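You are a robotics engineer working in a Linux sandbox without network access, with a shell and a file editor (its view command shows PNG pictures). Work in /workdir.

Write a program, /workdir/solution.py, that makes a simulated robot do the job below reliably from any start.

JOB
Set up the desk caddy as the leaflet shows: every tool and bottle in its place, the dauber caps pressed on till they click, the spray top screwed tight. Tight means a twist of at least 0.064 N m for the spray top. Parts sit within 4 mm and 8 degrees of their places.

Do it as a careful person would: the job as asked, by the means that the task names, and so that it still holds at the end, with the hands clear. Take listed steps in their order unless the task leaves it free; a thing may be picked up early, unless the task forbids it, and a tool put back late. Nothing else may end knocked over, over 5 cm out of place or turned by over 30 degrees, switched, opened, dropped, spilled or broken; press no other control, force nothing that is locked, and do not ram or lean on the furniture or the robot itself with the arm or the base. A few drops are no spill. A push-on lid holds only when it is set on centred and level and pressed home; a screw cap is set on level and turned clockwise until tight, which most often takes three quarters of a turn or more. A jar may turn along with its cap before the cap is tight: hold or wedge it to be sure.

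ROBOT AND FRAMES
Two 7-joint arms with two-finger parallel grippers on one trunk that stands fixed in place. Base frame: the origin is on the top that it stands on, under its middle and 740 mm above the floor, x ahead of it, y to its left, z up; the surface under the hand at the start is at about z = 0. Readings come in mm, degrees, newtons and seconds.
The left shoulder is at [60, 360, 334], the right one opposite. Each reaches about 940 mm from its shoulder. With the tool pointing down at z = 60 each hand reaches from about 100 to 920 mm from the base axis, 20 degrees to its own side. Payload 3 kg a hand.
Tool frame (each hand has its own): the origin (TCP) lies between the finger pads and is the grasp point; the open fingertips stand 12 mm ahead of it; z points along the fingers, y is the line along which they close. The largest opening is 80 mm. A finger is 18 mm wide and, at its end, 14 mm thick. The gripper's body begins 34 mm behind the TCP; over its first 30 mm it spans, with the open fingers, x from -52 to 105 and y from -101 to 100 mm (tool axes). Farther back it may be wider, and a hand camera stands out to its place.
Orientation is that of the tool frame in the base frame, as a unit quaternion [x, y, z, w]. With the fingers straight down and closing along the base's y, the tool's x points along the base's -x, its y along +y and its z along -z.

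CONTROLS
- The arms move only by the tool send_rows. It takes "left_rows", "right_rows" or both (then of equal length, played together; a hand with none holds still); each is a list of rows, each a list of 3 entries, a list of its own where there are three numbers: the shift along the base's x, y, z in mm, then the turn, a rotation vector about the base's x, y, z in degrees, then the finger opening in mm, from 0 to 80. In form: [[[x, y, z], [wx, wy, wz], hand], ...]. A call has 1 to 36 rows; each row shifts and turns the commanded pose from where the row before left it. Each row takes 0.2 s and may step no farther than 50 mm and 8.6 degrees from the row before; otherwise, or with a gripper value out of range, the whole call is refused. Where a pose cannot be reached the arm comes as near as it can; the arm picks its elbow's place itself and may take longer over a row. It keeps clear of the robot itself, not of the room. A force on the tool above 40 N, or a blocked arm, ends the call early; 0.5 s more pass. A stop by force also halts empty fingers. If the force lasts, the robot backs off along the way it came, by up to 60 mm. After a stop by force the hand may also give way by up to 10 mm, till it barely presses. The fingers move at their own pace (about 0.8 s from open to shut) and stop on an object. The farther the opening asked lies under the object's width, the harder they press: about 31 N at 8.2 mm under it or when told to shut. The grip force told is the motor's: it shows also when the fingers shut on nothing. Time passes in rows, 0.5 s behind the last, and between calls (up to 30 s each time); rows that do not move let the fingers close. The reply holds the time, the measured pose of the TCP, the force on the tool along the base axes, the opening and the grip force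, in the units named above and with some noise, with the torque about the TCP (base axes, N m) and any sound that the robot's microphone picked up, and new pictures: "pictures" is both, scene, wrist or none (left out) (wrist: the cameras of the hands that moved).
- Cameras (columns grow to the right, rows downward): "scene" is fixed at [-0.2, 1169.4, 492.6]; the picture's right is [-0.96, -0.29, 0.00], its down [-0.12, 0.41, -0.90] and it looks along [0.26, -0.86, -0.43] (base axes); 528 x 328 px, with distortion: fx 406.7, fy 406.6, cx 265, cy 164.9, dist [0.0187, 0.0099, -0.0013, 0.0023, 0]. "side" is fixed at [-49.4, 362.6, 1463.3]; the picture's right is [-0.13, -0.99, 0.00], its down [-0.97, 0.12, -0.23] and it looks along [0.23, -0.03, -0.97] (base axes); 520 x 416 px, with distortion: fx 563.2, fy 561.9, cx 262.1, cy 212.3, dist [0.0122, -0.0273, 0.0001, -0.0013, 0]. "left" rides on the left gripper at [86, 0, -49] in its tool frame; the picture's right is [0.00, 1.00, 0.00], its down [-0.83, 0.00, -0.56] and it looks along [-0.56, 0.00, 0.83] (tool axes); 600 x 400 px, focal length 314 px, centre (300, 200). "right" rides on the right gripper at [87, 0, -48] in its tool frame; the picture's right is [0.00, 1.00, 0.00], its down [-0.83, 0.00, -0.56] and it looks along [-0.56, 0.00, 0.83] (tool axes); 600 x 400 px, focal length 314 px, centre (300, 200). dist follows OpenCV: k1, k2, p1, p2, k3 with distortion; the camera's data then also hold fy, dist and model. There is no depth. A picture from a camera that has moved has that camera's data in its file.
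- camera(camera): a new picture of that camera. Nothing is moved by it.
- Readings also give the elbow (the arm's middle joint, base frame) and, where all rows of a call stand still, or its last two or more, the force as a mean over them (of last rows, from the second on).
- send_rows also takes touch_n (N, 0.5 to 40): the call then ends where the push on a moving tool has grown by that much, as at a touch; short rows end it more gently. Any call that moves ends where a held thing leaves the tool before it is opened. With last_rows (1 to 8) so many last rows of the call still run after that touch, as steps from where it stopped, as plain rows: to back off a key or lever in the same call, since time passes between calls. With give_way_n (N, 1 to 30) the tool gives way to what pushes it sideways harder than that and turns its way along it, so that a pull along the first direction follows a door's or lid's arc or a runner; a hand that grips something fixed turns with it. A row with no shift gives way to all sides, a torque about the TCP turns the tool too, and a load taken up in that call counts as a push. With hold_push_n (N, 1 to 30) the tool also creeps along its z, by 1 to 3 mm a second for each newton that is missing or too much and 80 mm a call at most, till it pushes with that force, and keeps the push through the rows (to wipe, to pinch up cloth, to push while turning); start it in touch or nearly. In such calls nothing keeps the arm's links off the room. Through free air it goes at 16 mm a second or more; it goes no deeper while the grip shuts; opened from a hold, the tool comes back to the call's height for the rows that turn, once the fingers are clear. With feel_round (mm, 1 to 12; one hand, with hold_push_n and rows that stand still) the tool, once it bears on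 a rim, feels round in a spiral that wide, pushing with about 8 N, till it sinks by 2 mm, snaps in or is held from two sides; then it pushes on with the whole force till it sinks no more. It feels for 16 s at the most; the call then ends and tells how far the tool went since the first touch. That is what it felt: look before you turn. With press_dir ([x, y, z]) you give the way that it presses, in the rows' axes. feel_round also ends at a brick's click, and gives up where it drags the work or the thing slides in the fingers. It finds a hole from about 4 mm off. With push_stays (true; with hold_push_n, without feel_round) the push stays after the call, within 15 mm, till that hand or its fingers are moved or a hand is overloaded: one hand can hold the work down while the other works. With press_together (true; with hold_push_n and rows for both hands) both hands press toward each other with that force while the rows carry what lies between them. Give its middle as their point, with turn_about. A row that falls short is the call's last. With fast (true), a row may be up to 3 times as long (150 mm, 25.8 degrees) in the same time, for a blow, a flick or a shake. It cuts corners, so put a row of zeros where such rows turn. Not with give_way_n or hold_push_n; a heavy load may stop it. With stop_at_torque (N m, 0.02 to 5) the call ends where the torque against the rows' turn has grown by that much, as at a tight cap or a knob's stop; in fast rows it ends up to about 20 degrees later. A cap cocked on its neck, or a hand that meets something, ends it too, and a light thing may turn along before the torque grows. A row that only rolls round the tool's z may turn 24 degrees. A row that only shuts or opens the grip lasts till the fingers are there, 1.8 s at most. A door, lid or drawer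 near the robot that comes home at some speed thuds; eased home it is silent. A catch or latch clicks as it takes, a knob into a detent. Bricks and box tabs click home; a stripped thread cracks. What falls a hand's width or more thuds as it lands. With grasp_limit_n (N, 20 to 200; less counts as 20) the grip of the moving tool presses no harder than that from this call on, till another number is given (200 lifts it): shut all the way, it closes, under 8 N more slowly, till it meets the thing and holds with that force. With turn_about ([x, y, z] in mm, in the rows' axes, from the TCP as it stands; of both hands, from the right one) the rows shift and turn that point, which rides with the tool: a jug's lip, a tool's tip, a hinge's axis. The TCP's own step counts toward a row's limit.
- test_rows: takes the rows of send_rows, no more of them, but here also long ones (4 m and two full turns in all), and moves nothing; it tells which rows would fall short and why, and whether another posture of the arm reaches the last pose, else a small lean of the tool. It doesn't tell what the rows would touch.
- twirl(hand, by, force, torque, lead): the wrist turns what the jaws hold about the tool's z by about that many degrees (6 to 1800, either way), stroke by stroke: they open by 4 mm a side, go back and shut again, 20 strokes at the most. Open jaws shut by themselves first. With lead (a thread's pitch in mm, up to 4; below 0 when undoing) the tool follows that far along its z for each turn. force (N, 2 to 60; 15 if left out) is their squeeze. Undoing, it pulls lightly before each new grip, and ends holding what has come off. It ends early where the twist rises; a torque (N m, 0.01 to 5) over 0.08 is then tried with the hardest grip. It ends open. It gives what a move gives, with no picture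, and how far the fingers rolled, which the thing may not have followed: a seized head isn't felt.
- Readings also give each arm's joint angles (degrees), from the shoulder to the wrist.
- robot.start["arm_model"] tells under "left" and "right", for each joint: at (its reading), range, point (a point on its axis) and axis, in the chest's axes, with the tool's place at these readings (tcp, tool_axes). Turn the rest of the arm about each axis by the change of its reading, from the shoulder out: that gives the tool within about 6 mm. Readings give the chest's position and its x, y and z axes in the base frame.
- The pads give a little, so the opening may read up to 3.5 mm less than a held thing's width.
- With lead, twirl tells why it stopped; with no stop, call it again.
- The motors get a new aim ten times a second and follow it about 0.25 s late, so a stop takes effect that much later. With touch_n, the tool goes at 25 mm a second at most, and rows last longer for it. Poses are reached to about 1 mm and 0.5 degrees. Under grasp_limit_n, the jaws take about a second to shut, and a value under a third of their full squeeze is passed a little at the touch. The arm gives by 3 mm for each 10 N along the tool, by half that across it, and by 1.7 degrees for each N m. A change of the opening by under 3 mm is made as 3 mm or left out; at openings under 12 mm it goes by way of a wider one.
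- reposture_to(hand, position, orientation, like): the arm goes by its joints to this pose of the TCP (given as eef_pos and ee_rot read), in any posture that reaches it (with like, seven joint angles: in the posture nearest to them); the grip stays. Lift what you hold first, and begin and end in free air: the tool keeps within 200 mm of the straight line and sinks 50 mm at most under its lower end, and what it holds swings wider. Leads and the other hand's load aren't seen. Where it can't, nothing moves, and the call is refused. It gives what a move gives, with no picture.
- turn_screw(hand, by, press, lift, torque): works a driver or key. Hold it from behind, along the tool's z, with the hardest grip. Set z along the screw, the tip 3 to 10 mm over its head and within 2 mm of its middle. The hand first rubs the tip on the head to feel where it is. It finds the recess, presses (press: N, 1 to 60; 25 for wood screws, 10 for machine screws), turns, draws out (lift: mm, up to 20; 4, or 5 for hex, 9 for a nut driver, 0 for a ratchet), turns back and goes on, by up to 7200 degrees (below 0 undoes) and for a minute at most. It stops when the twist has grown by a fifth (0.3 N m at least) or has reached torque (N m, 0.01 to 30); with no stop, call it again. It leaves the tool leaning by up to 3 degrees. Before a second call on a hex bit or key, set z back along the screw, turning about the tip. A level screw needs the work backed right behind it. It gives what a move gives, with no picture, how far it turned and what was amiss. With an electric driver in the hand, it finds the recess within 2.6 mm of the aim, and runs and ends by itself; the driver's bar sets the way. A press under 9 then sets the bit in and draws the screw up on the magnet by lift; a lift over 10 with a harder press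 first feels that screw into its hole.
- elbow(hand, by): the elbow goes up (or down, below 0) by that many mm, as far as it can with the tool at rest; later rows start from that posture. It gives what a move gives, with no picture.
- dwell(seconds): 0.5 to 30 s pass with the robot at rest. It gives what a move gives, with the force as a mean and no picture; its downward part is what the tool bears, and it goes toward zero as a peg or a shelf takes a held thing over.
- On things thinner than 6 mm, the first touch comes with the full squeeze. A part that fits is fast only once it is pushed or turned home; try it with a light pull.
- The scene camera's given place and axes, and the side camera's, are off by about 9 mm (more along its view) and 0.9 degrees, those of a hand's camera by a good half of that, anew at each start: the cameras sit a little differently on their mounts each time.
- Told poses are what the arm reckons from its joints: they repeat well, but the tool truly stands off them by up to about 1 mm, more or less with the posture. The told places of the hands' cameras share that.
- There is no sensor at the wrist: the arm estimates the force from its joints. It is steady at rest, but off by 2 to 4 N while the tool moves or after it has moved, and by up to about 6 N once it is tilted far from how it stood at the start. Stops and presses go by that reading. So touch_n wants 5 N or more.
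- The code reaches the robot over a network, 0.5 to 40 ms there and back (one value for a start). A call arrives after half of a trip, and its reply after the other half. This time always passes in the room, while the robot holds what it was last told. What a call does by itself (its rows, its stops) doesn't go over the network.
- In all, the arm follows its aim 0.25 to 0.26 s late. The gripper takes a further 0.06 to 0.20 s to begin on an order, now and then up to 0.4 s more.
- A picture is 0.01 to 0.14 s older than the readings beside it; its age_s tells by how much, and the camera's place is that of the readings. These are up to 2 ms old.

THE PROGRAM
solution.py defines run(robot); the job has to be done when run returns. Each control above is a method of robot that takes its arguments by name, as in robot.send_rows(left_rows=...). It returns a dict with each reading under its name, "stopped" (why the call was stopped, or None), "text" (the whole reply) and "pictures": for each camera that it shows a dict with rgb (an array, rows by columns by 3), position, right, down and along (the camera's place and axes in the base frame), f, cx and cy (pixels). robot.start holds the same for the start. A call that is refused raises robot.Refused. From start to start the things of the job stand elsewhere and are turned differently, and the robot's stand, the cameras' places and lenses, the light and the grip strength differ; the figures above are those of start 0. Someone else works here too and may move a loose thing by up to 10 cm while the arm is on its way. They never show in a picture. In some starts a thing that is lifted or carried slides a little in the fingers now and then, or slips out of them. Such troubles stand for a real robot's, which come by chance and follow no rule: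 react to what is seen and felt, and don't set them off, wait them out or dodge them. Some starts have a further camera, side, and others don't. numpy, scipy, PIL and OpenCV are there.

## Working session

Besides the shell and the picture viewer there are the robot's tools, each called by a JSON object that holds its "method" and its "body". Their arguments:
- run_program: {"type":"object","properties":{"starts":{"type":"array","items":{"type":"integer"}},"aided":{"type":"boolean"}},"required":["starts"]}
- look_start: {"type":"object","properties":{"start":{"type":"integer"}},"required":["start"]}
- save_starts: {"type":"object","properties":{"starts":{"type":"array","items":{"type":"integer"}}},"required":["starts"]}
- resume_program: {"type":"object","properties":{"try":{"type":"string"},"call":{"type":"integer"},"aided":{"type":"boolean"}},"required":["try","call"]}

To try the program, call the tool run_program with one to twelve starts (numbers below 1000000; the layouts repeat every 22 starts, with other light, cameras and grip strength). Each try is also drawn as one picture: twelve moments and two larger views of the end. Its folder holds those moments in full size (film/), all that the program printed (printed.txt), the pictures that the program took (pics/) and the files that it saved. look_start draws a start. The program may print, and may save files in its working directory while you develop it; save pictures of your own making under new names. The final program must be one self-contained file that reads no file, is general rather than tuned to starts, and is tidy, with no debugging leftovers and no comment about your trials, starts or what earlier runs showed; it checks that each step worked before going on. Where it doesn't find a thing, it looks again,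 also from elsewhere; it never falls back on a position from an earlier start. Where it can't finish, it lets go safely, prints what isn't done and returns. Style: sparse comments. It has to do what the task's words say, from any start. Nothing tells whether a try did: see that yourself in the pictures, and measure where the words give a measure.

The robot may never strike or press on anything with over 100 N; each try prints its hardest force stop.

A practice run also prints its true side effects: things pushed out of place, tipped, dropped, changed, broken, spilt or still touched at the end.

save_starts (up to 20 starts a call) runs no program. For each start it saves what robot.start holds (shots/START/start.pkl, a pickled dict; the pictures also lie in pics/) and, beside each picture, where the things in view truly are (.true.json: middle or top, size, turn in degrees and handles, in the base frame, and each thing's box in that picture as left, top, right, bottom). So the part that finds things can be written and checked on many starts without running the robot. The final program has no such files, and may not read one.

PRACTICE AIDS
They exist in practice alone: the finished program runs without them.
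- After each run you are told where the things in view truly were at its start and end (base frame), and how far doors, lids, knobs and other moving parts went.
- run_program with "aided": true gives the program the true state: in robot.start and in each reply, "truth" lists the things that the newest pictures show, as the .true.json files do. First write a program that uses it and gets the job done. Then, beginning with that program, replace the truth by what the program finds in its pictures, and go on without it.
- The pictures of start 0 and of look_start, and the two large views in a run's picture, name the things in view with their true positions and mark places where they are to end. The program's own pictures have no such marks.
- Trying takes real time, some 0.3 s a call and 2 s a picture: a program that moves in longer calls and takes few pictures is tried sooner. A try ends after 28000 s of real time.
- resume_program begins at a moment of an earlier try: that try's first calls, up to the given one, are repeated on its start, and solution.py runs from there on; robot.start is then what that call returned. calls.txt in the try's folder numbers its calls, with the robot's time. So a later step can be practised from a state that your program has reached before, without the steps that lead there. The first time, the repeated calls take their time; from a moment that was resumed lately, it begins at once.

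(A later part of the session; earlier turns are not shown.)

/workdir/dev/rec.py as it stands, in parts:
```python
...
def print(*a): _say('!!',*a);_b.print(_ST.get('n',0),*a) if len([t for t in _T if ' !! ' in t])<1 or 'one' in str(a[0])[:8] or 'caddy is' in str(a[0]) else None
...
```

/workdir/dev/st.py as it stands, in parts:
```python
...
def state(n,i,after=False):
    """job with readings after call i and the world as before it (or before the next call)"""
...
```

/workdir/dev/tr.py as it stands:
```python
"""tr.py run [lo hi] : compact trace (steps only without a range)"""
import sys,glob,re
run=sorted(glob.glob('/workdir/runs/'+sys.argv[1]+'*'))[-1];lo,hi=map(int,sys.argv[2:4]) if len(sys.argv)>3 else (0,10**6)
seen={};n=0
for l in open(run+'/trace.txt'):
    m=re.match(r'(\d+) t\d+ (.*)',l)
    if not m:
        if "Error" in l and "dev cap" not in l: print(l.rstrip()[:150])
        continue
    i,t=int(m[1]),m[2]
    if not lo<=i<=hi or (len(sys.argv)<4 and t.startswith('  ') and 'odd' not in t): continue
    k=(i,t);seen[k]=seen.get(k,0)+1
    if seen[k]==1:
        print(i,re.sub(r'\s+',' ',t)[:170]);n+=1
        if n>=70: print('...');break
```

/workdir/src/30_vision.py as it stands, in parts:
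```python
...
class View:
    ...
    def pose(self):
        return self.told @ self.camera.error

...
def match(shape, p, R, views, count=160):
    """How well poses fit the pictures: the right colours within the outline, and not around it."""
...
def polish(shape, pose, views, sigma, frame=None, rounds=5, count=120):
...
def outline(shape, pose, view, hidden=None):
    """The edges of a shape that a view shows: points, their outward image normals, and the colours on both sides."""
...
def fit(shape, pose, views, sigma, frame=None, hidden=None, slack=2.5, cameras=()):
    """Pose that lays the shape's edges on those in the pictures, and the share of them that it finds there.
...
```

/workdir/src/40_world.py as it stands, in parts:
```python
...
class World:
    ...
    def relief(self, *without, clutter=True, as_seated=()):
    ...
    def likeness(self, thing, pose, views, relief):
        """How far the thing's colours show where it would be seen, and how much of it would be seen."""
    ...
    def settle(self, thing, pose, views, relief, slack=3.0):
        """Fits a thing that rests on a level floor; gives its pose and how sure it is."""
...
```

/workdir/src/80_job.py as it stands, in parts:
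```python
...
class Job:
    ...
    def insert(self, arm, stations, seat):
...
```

```bash
cd /workdir && sed -n 1,277p src/20_shapes.py
```

```text
# ---------------------------------------------------------------- shapes

# mean, then the lower triangle of the spread, of (log red/green, log blue/green, log brightness) over the table's
COLOURS = {
    "table": (0.00, 0.00, -0.10, 0.028, 0.008, 0.021, 0.018, 0.038, 0.280),
    "blue": (0.03, 0.16, 0.37, 0.030, -0.002, 0.023, 0.039, 0.015, 0.224),
    "shade": (-0.02, 0.19, -0.26, 0.084, -0.028, 0.026, 0.288, -0.040, 0.314),
    "wood": (0.37, -0.21, 0.04, 0.051, -0.047, 0.050, 0.026, 0.173, 0.338),
    "white": (0.19, 0.12, 0.58, 0.024, 0.003, 0.025, 0.040, 0.047, 0.125),
    "black": (0.16, 0.07, -1.11, 0.076, 0.015, 0.052, -0.012, 0.041, 0.462),
    "teal": (-0.48, 0.08, -0.50, 0.262, 0.008, 0.044, 0.157, 0.045, 0.221),
    "pink": (0.64, 0.22, -0.18, 0.102, 0.023, 0.038, -0.012, 0.037, 0.228),
    "navy": (0.07, 0.69, -1.03, 0.126, 0.043, 0.211, 0.194, -0.102, 0.257),
    "lilac": (0.31, 0.35, -0.01, 0.051, 0.049, 0.070, -0.008, -0.240, 0.316),
    "slate": (0.16, 0.30, -0.35, 0.057, 0.011, 0.026, 0.008, 0.056, 0.163),
    "red": (0.55, 0.09, 0.03, 0.266, 0.023, 0.028, -0.206, 0.075, 0.245),
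    "pale": (0.26, 0.05, -0.03, 0.042, -0.004, 0.036, 0.017, -0.010, 0.231),
    "rose": (0.34, 0.08, 0.16, 0.042, 0.004, 0.027, -0.024, 0.096, 0.209),
    "steel": (0.21, 0.02, 0.25, 0.038, -0.009, 0.036, 0.000, 0.116, 0.260),
    "cream": (0.25, -0.16, 0.48, 0.055, -0.040, 0.039, -0.040, 0.011, 0.157),
    "mint": (-0.22, -0.05, 0.12, 0.064, 0.014, 0.025, 0.036, 0.116, 0.166),
    "denim": (0.07, 0.28, -0.17, 0.042, -0.029, 0.046, -0.006, 0.073, 0.219),
    "card": (0.21, 0.05, 0.23, 0.035, -0.003, 0.033, 0.022, -0.003, 0.249),
    "ply": (0.32, -0.14, 0.35, 0.040, -0.036, 0.039, -0.021, 0.060, 0.185),
    "frost": (0.15, 0.10, 0.14, 0.039, 0.019, 0.028, 0.093, 0.073, 0.140),
    "straw": (0.24, -0.06, 0.21, 0.036, -0.009, 0.025, 0.038, 0.102, 0.206),
    "tan": (0.18, -0.07, -0.50, 0.075, -0.012, 0.045, 0.000, 0.150, 0.340),
    "mirror": (0.05, -0.03, -0.23, 0.075, 0.014, 0.041, 0.120, 0.059, 0.150),
    "hair": (0.16, 0.06, -0.97, 0.105, 0.036, 0.033, -0.322, 0.076, 0.531),
    "chrome": (0.20, 0.01, -0.00, 0.056, -0.036, 0.062, 0.027, 0.102, 0.255),
    "ivory": (0.21, -0.01, 0.49, 0.042, -0.038, 0.047, -0.035, 0.102, 0.213),
    "glaze": (0.17, 0.07, -0.12, 0.098, 0.019, 0.049, 0.063, 0.020, 0.280),
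    "bore": (0.23, 0.05, -0.25, 0.026, -0.001, 0.024, -0.049, 0.210, 0.322),
}
COLOUR = {name: k for k, name in enumerate([*COLOURS, "any"])}
RAGGED = [COLOUR[name] for name in ("red", "hair")]
# what each colour turns into where its surface mirrors the desk
DOWNCAST = np.array([COLOUR[{"steel": "mirror", "straw": "tan"}.get(name, name)] for name in COLOUR])


def as_seen(colours, facing, normal_up, eye_up):
    """The colours of surfaces, by how squarely they face the eye and how steeply they and the way to the eye rise."""
    return np.where(2 * facing * normal_up - eye_up < -0.35, DOWNCAST[colours], colours)


def spread_along(counts):
    """Owner of each of sum(counts) samples, and its share of the way along that owner."""
    owner = np.repeat(np.arange(len(counts)), counts)
    return owner, (np.arange(len(owner)) - np.repeat(np.cumsum(counts) - counts, counts) + 0.5) / counts[owner]


class Part:
    """A solid swept along its z from rows of (half width, height, colour from there on); round if it has no depth."""

    def __init__(self, rows, depth=None, corner=0.3, at=Pose(), hollow=False, rim=None):
        self.half, self.z = np.array([row[:2] for row in rows], float).T
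        self.depth, self.at, self.hollow = depth, at, hollow
        if not hollow:
            rows = [(0, rows[0][1], rows[0][2]), *rows, (0, rows[-1][1], rows[-1][2])]
        else:
            rows = [(0, rows[0][1], rows[0][2]), *rows, (rows[-1][0] + 0.2, *rows[-1][1:])]
        half, z = np.array([row[:2] for row in rows], float).T[..., None]
        if depth is None:
            a = np.radians(np.arange(0, 360, 9))
            x, y, facing = half * np.cos(a), half * np.sin(a), a + np.radians(4.5)
        else:
            arc = np.linspace(0, 90, 6) if corner > 1 else np.array([45.0])
            a = np.radians(np.concatenate([arc + quarter for quarter in (0, 90, 180, 270)]))
            side = np.repeat([(1, 1), (-1, 1), (-1, -1), (1, -1)], len(arc), 0).T
            r = np.minimum(half, corner if corner > 1 else 0)
            x, y = side[0] * (half - r) + r * np.cos(a), side[1] * (depth - r) + r * np.sin(a)
            facing = a + (np.roll(a, -1) - a) % (2 * np.pi) / 2
        corners = np.dstack([x, y, z + 0 * x])
        out = np.c_[np.cos(facing), np.sin(facing), 0 * facing]
        rise, flare = np.diff(z, axis=0), (np.diff(corners, axis=0) * out).sum(2)
        flare = np.where(rise == 0, np.diff(half, axis=0), flare)
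        normals = unit(out * rise[..., None] - UP * flare[..., None]) * (-1 if hollow else 1)
        self.corners, self.normals = at(corners), normals @ at.R.T
        self.colours = np.array([COLOUR[row[2]] for row in rows[:-1]])[:, None] + np.zeros(len(facing), int)
        if rim:
            self.colours[abs(normals[..., 1]) < 0.9] = COLOUR[rim]

    def placed(self, pose):
        part = copy.copy(self)
        part.at, part.corners, part.normals = pose @ self.at, pose(self.corners), self.normals @ pose.R.T
        return part

    def holds(self, points, margin=0.0):
        x, y, z = np.moveaxis(self.at.inv()(points), -1, 0)
        half = np.interp(z, self.z, self.half) + margin
        across = np.hypot(x, y) < half if self.depth is None else (abs(x) < half) & (abs(y) < self.depth + margin)
        return across & (z > self.z[0] - margin) & (z < self.z[-1] + margin + 1.1 * self.hollow)

    def faces(self, step):
        """Points over the surface, with normals, colours and the area that each stands for."""
        after = np.roll(self.corners, -1, 1)
        a, b, c, d = (v.reshape(-1, 3) for v in (self.corners[:-1], after[:-1], self.corners[1:], after[1:]))
        wide = np.maximum(1, np.ceil(np.maximum(norm(b - a), norm(d - c)) / step)).astype(int)
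        tall = np.maximum(1, np.ceil(np.maximum(norm(c - a), norm(d - b)) / step)).astype(int)
        quad, u = spread_along(wide)
        low, high = (a[quad] + u[:, None] * (b - a)[quad]), (c[quad] + u[:, None] * (d - c)[quad])
        strip, v = spread_along(tall[quad])
        quad = quad[strip]
        area = norm(np.cross(d - a, c - b)) / (2 * wide * tall)
        return (low[strip] + v[:, None] * (high - low)[strip], self.normals.reshape(-1, 3)[quad],
                self.colours.ravel()[quad], area[quad])

    def edges(self, step, rng):
        """Points along the mesh's edges, with their direction and the normals and colours on both sides."""
        V, N, C = self.corners, self.normals, self.colours
        middle = (V[:-1] + V[1:] + np.roll(V[:-1] + V[1:], -1, 1)) / 4
        rings = V[1:-1], np.roll(V, -1, 1)[1:-1], N[:-1], N[1:], middle[1:] - middle[:-1]
        seams = V[:-1], V[1:], np.roll(N, 1, 1), N, middle - np.roll(middle, 1, 1)
        a, b, n1, n2, across = (np.vstack([p.reshape(-1, 3), q.reshape(-1, 3)]) for p, q in zip(rings, seams))
        c1, c2 = np.r_[C[:-1].ravel(), C.ravel()], np.r_[C[1:].ravel(), C.ravel()]
        bulging = ((n2 - n1) * across).sum(1) > 1e-6
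        k, share = spread_along((norm(b - a) / step + rng.random(len(a))).astype(int) * (bulging | (c1 != c2)))
        return a[k] + share[:, None] * (b - a)[k], unit(b - a)[k], n1[k], n2[k], c1[k], c2[k], bulging[k]


def hole(x, y, rows, **shape):
    return Part(rows, at=Pose((x, y, 0)), hollow=True, **shape)


def block(half_x, half_y, low, high, colour, x=0.0, y=0.0, **shape):
    return Part([(half_x, low, colour), (half_x, high, colour)], half_y, at=Pose((x, y, 0)), **shape)


class Shape:
    """A thing's form and colours. rests: the tilts about its x at which it can stand or lie."""

    def __init__(self, *parts, rests=(0,), order=0, grain=None, yaws=(0, 360)):
        rng = np.random.default_rng(0)
        self.parts, self.rests, self.order, self.yaws = parts, rests, order, yaws
        self.corners = np.vstack([part.corners.reshape(-1, 3) for part in parts])
        self.size = np.ptp(self.corners, axis=0)
        self.grain = grain or float(np.clip(np.sort(self.size)[1] / 5, 3, 14))
        self.height = self.corners[:, 2].max()
        self.centre = UP * self.height / 2
        self.reach = norm(self.corners - self.centre).max()
        P, N, C, area = (np.concatenate(v) for v in zip(*(part.faces(1.6) for part in parts)))
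        bare = ~self.holds(P + 0.3 * N) & self.holds(P - 0.3 * N, 0.2)
        self.points = P[bare]
        k = rng.choice(len(P), 400, p=area * bare / (area * bare).sum())
        self.skin = P[k], N[k], C[k]
        self.colour = np.bincount(C[k], 1.05 + N[k, 2]).argmax()
        step = np.clip(self.reach / 40, 1.5, 5)
        edges = [np.concatenate(v) for v in zip(*(part.edges(step, rng) for part in parts))]
        P, _, n1, n2, c1, c2, bulging = edges
        out = unit(n1 + n2)
        bare = ~self.holds(P + 0.6 * out) & self.holds(P - 0.6 * out, 0.3)
        self.edges = [v[bare & ~np.isin(c1, RAGGED) & ~np.isin(c2, RAGGED)] for v in edges]
        halo = P + out * np.clip(self.reach / 15, 3, 8)
        share = bare * bulging * ~self.holds(halo, 2) * (0.3 + norm(n1 - n2))
        k = rng.choice(len(P), 400, p=share / share.sum())
        self.halo = halo[k], n1[k], n2[k], c1[k]

    def holds(self, points, margin=0.0):
        solid = np.any([part.holds(points, margin) for part in self.parts if not part.hollow], 0)
        return solid & ~np.any([part.holds(points, -margin) for part in self.parts if part.hollow], 0)

    def resting(self, tilt, floor=0.0):
        """Its pose at that tilt on a level floor, with its centre over the origin."""
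        R = rx(tilt)
        return Pose((*-(R @ self.centre)[:2], floor - (self.corners @ R[2]).min()), R)


def dauber_shape(body):
    return Shape(Part([(15, 0, "glaze"), (17, 2, "glaze"), (17, 8, body), (17, 53.6, "glaze"), (17, 57, body),
                       (17, 63, body), (13.2, 65, body), (13.2, 71.5, body), (12, 72, "slate"), (11.5, 74, "slate"),
                       (8.4, 78, "slate")]), rests=(0, 90))


def rod(start, end, radius, colour):
    along = np.subtract(end, start)
    return Part([(radius, 0, colour), (radius, norm(along), colour)], at=Pose(start, aligned(UP, unit(along))))


def well(x, y, radius):
    return hole(x, y, [(radius, FLOOR, "shade"), (radius, 29, "blue")])


def slot(x, y, half_x, half_y):
    return hole(x, y, [(half_x, FLOOR, "shade"), (half_x, 29, "blue")], depth=half_y)


# The leaflet's plan of the caddy: x runs towards the bottles, y to the back.
FLOOR = 6.0
WELLS = {"black dauber": (16, 42, 17.9), "teal dauber": (66, 42, 17.9), "pink dauber": (116, 42, 17.9),
         "spritz bottle": (16, -40, 17.9), "mister": (66, -40, 11.9), "scrubber": (116, -40, 16.4),
         "dome brush": (-108, -43, 20), "cup": (-91, 36, 30)}
SLOTS = {"divider": (-20, 0, 1.7, 55.4), "ruler": (-52, -60, 11.4, 1.8), "creaser": (-52, -24, 9.3, 2.8)}
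CUP_HOLES = {"glue pen": (7.55, -13.05, 6.4), "detail brush": (-15.05, 0, 5.6), "mop brush": (7.55, 13.05, 7.1)}
HANDLE = Shape(*(rod(a, b, 3.6, "rose") for a, b in pairwise(
    [(-28, 0, 67), (-43, 0, 67), (-49, 0, 61), (-49, 0, 44), (-43, 0, 38), (-28, 0, 37)])))

SHAPES = {
    "caddy": Shape(block(145.9, 77.9, 0, 29.7, "blue", corner=8),
                   *(well(*w) for w in WELLS.values()), *(slot(*s) for s in SLOTS.values()), order=1),
    "leaflet": Shape(Part([(210, 0, "any"), (210, 300, "any")], 1), rests=(-30,), order=1, yaws=(-135, -45)),
    "pedestal": Shape(Part([(72, 0, "white"), (70, 100, "white"), (60, 145, "white"), (62, 400, "white")]),
                      block(80, 94, 0, 22, "white", -75), block(75, 72, 0, 100, "white", -75)),
    "keep-out": Shape(Part([(95, 0, "any"), (95, 135, "any"), (78, 165, "any")])),
    "mast": Shape(Part([(50, 0, "black"), (50, 50, "black"), (40, 50, "black"), (40, 90, "black")]),
                  block(68, 27, 88, 107, "black", 3), rod((-20, 0, 100), (-190, 0, 800), 24, "black")),
    "holder": Shape(block(68.5, 19.5, 0, 20, "wood", corner=4), order=2),
    "rack": Shape(*(block(108, 5, 0, 14, "wood", y=y) for y in (-45, 45)),
                  *(block(5, 45, 0, 6, "wood", x=x) for x in (-93, 93)),
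                  *(block(2, 6, 14, 20, "wood", x + dx, y) for x in (-88, 0, 90) for dx in (-12, 12) for y in (-45, 45)),
                  order=2),
    "divider": Shape(Part([(54.8, 0, "card"), (54.8, 25, "card"), (69, 25, "card"), (72, 27, "card"), (72, 70, "card"),
                           (69, 77, "card"), (62, 80, "card")], 1.5, rim="ply"), rests=(0, 90), order=2),
    "black dauber": dauber_shape("black"),
    "teal dauber": dauber_shape("teal"),
    "pink dauber": dauber_shape("pink"),
    "cap": Shape(Part([(16, 0, "frost"), (16.1, 17.6, "white"), (14.2, 19, "white")]), rests=(0, 90)),
    "spritz bottle": Shape(Part([(14.8, 0, "navy"), (16.8, 2, "navy"), (16.8, 54, "navy"), (15.2, 60.8, "navy"),
                                 (7.2, 67, "navy"), (7.1, 78.7, "navy")]), rests=(0, 90)),
    "mister": Shape(Part([(9.3, 0, "glaze"), (11, 2, "glaze"), (11, 8, "lilac"), (11, 56, "glaze"), (11, 61, "lilac"),
                          (11, 79, "lilac"), (8.3, 82, "lilac")]), rests=(0, 90)),
    "scrubber": Shape(Part([(13.8, 0, "pale"), (15.6, 2, "pale"), (15.6, 43, "red"), (17, 52, "red"), (15, 59, "red"),
                            (8, 62, "red")]), rests=(0, 90)),
    "spray top": Shape(Part([(11.2, 0, "black"), (11.2, 14.6, "black"), (9.5, 16, "black"), (7.3, 16, "black"),
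                             (6.7, 33, "black"), (5.5, 34, "black")]), rests=(105, 0)),
    "dome brush": Shape(Part([(17.8, 0, "straw"), (18, 23, "steel"), (22.3, 23, "steel"), (26.1, 29, "steel"),
                              (25.3, 40, "steel"), (22.8, 46, "steel"), (17, 52, "steel"), (9, 56, "steel"),
                              (2, 57, "steel")]), rests=(0, 72)),
    "cup": Shape(Part([(26, 0, "rose"), (28.5, 3, "rose"), (29.3, 7.5, "glaze"), (29.4, 26.7, "rose"),
                       (28.7, 70, "rose"), (27.5, 78.3, "rose")]),
                 hole(0, 0, [(25.7, 70, "white"), (25.8, 70, "rose"), (25.8, 78.2, "rose")]),
                 *(hole(x, y, [(r, 6, "bore"), (r, 70, "white")]) for x, y, r in CUP_HOLES.values()),
                 *HANDLE.parts, rests=(0, 90, -90), order=1),
    "glue pen": Shape(Part([(3, 0, "mint"), (5.6, 3, "mint"), (5.6, 86, "white"), (5.6, 120, "white"),
                            (4, 122, "white")]), rests=(90,)),
    "detail brush": Shape(Part([(3, 0, "denim"), (4.8, 3, "denim"), (4.6, 110, "chrome"), (3.5, 130, "hair"),
                                (1, 145, "hair")]), rests=(90,)),
    "mop brush": Shape(Part([(4, 0, "black"), (6, 3, "black"), (6, 112.7, "chrome"), (6.5, 130, "hair"), (11.5, 150, "hair"),
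                             (8, 164, "hair")]), rests=(90,)),
    "ruler": Shape(Part([(9, 0, "cream"), (11, 2, "cream"), (11, 148, "cream"), (9, 150, "cream")], 1.5),
                   rests=(-90,), order=2),
    "creaser": Shape(Part([(7, 0, "ivory"), (9, 2, "ivory"), (9, 100, "ivory"), (6, 116, "ivory"), (1, 130, "ivory")], 2.5),
                     rests=(-90,), order=2),
}

# How things lie on their stands before the job.
STANDS = {
    "rack": {name: Pose((x, -65, z), rx(-90)) for name, x, z in (
        ("mop brush", 91, 20), ("ruler", 46, 15.5), ("glue pen", 1, 19.6), ("creaser", -42, 16.5),
        ("detail brush", -87, 18.8))},
    "holder": {"divider": Pose((0, 0, 4))},
}
LOADED = {stand: Shape(*SHAPES[stand].parts, *(part.placed(pose) for name, pose in load.items()
                                               for part in SHAPES[name].parts), order=1, grain=6)
          for stand, load in STANDS.items()}

# Where everything belongs, in the leaflet's order, and how deep it goes in there.
Seat = namedtuple("Seat", "host place depth")
DAUBERS = ("black dauber", "teal dauber", "pink dauber")
CAPS = ("first cap", "second cap", "third cap")
CAP_OVER = Pose(UP * SHAPES["cap"].height, rx(180))


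def in_caddy(*names):
    return {name: Seat("caddy", flat_pose(*{**WELLS, **SLOTS}[name][:2], FLOOR, 90 * (name == "divider")), 24)
            for name in names}


SEATS = {
    **in_caddy("divider", *DAUBERS),
    **{cap: Seat(dauber, Pose((0, 0, 65.5)), 13) for cap, dauber in zip(CAPS, DAUBERS)},
    **in_caddy("spritz bottle", "mister", "scrubber"),
    "spray top": Seat("spritz bottle", Pose((0, 0, 73.5)), 6),
    **in_caddy("dome brush", "cup"),
    **{name: Seat("cup", Pose((x, y, 6)), 72) for name, (x, y, _) in CUP_HOLES.items()},
    **in_caddy("creaser", "ruler"),
}
HOLDER_SEAT = Seat("holder", STANDS["holder"]["divider"], 16)
```

```bash
cd /workdir && export OMP_NUM_THREADS=1 && cat > dev/t_sc.py <<'E'
import sys; sys.path.insert(0,'/workdir/dev')
from st import *
for i in (365,384):
    j=state('045_start437',i);W=j.world;t=W['scrubber'];v=j.view
    rel=W.relief(t,clutter=False)
    print(t.pose.p, W.settle(t,t.pose,[v],rel)[1], W.likeness(t,t.pose,[v],rel), len(outline(t.shape,t.pose,v,rel.hides)[0]), fit(t.shape,t.pose,[v],(3,3,.3,.1,.1,0),hidden=rel.hides,slack=3)[1])
    print(match(t.shape,t.pose.p[None],t.pose.R[None],[v]), polish(t.shape,t.pose,[v],(3,3,0,0,0,0))[1])
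    l=W['leaflet'];print(l.pose(l.shape.corners).min(0),l.pose(l.shape.corners).max(0),W.wall)
E
python dev/t_sc.py; python dev/tr.py 045_start437 360 392
```

```text
[637.8 270.    0. ] 0.0 (np.float32(0.5948391), 0.1275) 0 0.0
[0.3] 0.27794021959251697
[538.7 319.9   0. ] [700.8 743.5 260.9] 700.8118019618631
[639.1 270.6   0. ] 0.0 (np.float32(0.6155682), 0.1275) 0 0.0
[0.3] 0.36256390367675406
[538.7 319.9   0. ] [700.8 743.5 260.9] 700.8118019618631
361  travel right [ 203. -755. 380.] c0.0 q[-68, -24, -2, 137, -1, 68, 1]
364  travel left [633. 267. 81.] c5.0 q[-96, -67, 114, 130, -32, 5, -59]
365  sight scrubber [0. 0. 0.] 0.0 0.00
365  find scrubber [711.3 325.2 0. ] y0.0 t0 0.17
365  find scrubber [714.3 319. 17. ] y-178.9 t90 0.58
365  find scrubber [706.9 324.7 30. ] y0.0 t0 0.21
365  find scrubber [738. 323.5 47. ] y-90.6 t90 0.22
365  find scrubber [714.5 329.5 20. ] y0.0 t0 0.26
365  find scrubber None 0.00
365  find scrubber [718.7 330.8 14. ] y-0.0 t0 0.27
365  find scrubber [676.3 327.2 31. ] y91.8 t90 0.41
365  find scrubber [708. 325.3 6. ] y-0.0 t0 0.19
365  find scrubber [711. 317.4 23. ] y-177.9 t90 0.53
365 !! scrubber: it isn't where it was
366 seek scrubber
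368  travel left [618. 272. 218.] c8.5 q[-86, -53, 94, 142, -43, -9, -75]
376  travel left [531. 287. 136.] c9.7 q[65, 19, -39, 150, 60, -13, -13]
377  sight scrubber [-0.2 0.3 0. ] 0.2 0.32
377  find scrubber [639.1 270.6 0. ] y-0.0 t0 0.65
377  find scrubber [682.5 331.1 17. ] y93.9 t90 0.48
377  find scrubber [553.4 307.7 30. ] y-0.0 t0 0.17
377  find scrubber [539.9 314.1 47. ] y91.3 t90 0.29
377  find scrubber [522.8 411.8 20. ] y0.0 t0 0.21
377  find scrubber [531.2 318.7 37. ] y91.4 t90 0.36
377  find scrubber [530.9 431.7 14. ] y-0.0 t0 0.11
377  find scrubber [714.2 299.4 31. ] y-178.4 t90 0.29
377  find scrubber [550. 501.1 6. ] y0.0 t0 0.18
377  find scrubber [678. 327.9 23. ] y97.1 t90 0.32
377  seek [639.1 270.6 0. ] y-0.0 t0
377 take scrubber left s50 b60 y0 c14.6 at [639.1 270.6 0. ] y-0.0 t0
383  travel left [632. 268. 81.] c6.0 q[63, 42, -48, 124, -112, 22, -10]
384  sight scrubber [0. 0. 0.] 0.0 0.00
384  find scrubber [710.7 327.4 0. ] y0.0 t0 0.17
384  find scrubber [690.9 332.1 17. ] y91.6 t90 0.52
384  find scrubber [710.7 327.7 30. ] y0.0 t0 0.19
384  find scrubber [673.4 323.7 47. ] y91.4 t90 0.52
384  find scrubber [698.5 321. 20. ] y-0.0 t0 0.14
384  find scrubber [680.8 326.5 37. ] y91.5 t90 0.51
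384  find scrubber [703.9 325. 14. ] y0.0 t0 0.16
384  find scrubber [705.9 282.8 31. ] y-178.7 t90 0.16
384  find scrubber [701.7 323.9 6. ] y-0.0 t0 0.12
384  find scrubber [709.9 318.3 23. ] y-178.8 t90 0.58
384 !! scrubber: it isn't where it was
385 seek scrubber
387  travel left [610. 286. 171.] c7.6 q[70, 24, -61, 134, -98, 17, -37]
390  travel left [530. 433. 131.] c9.6 q[94, -25, -109, 152, 12, 3, -71]
391  sight scrubber [0.1 1.6 0. ] -0.7 0.63
391  seek [709.6 319.8 23. ] y-179.5 t90
391 !! scrubber: no hand gets at it
391 take spray top left s16 b75 y0 c27.2 at [535.1 36.7 15. ] y2.5 t105
```

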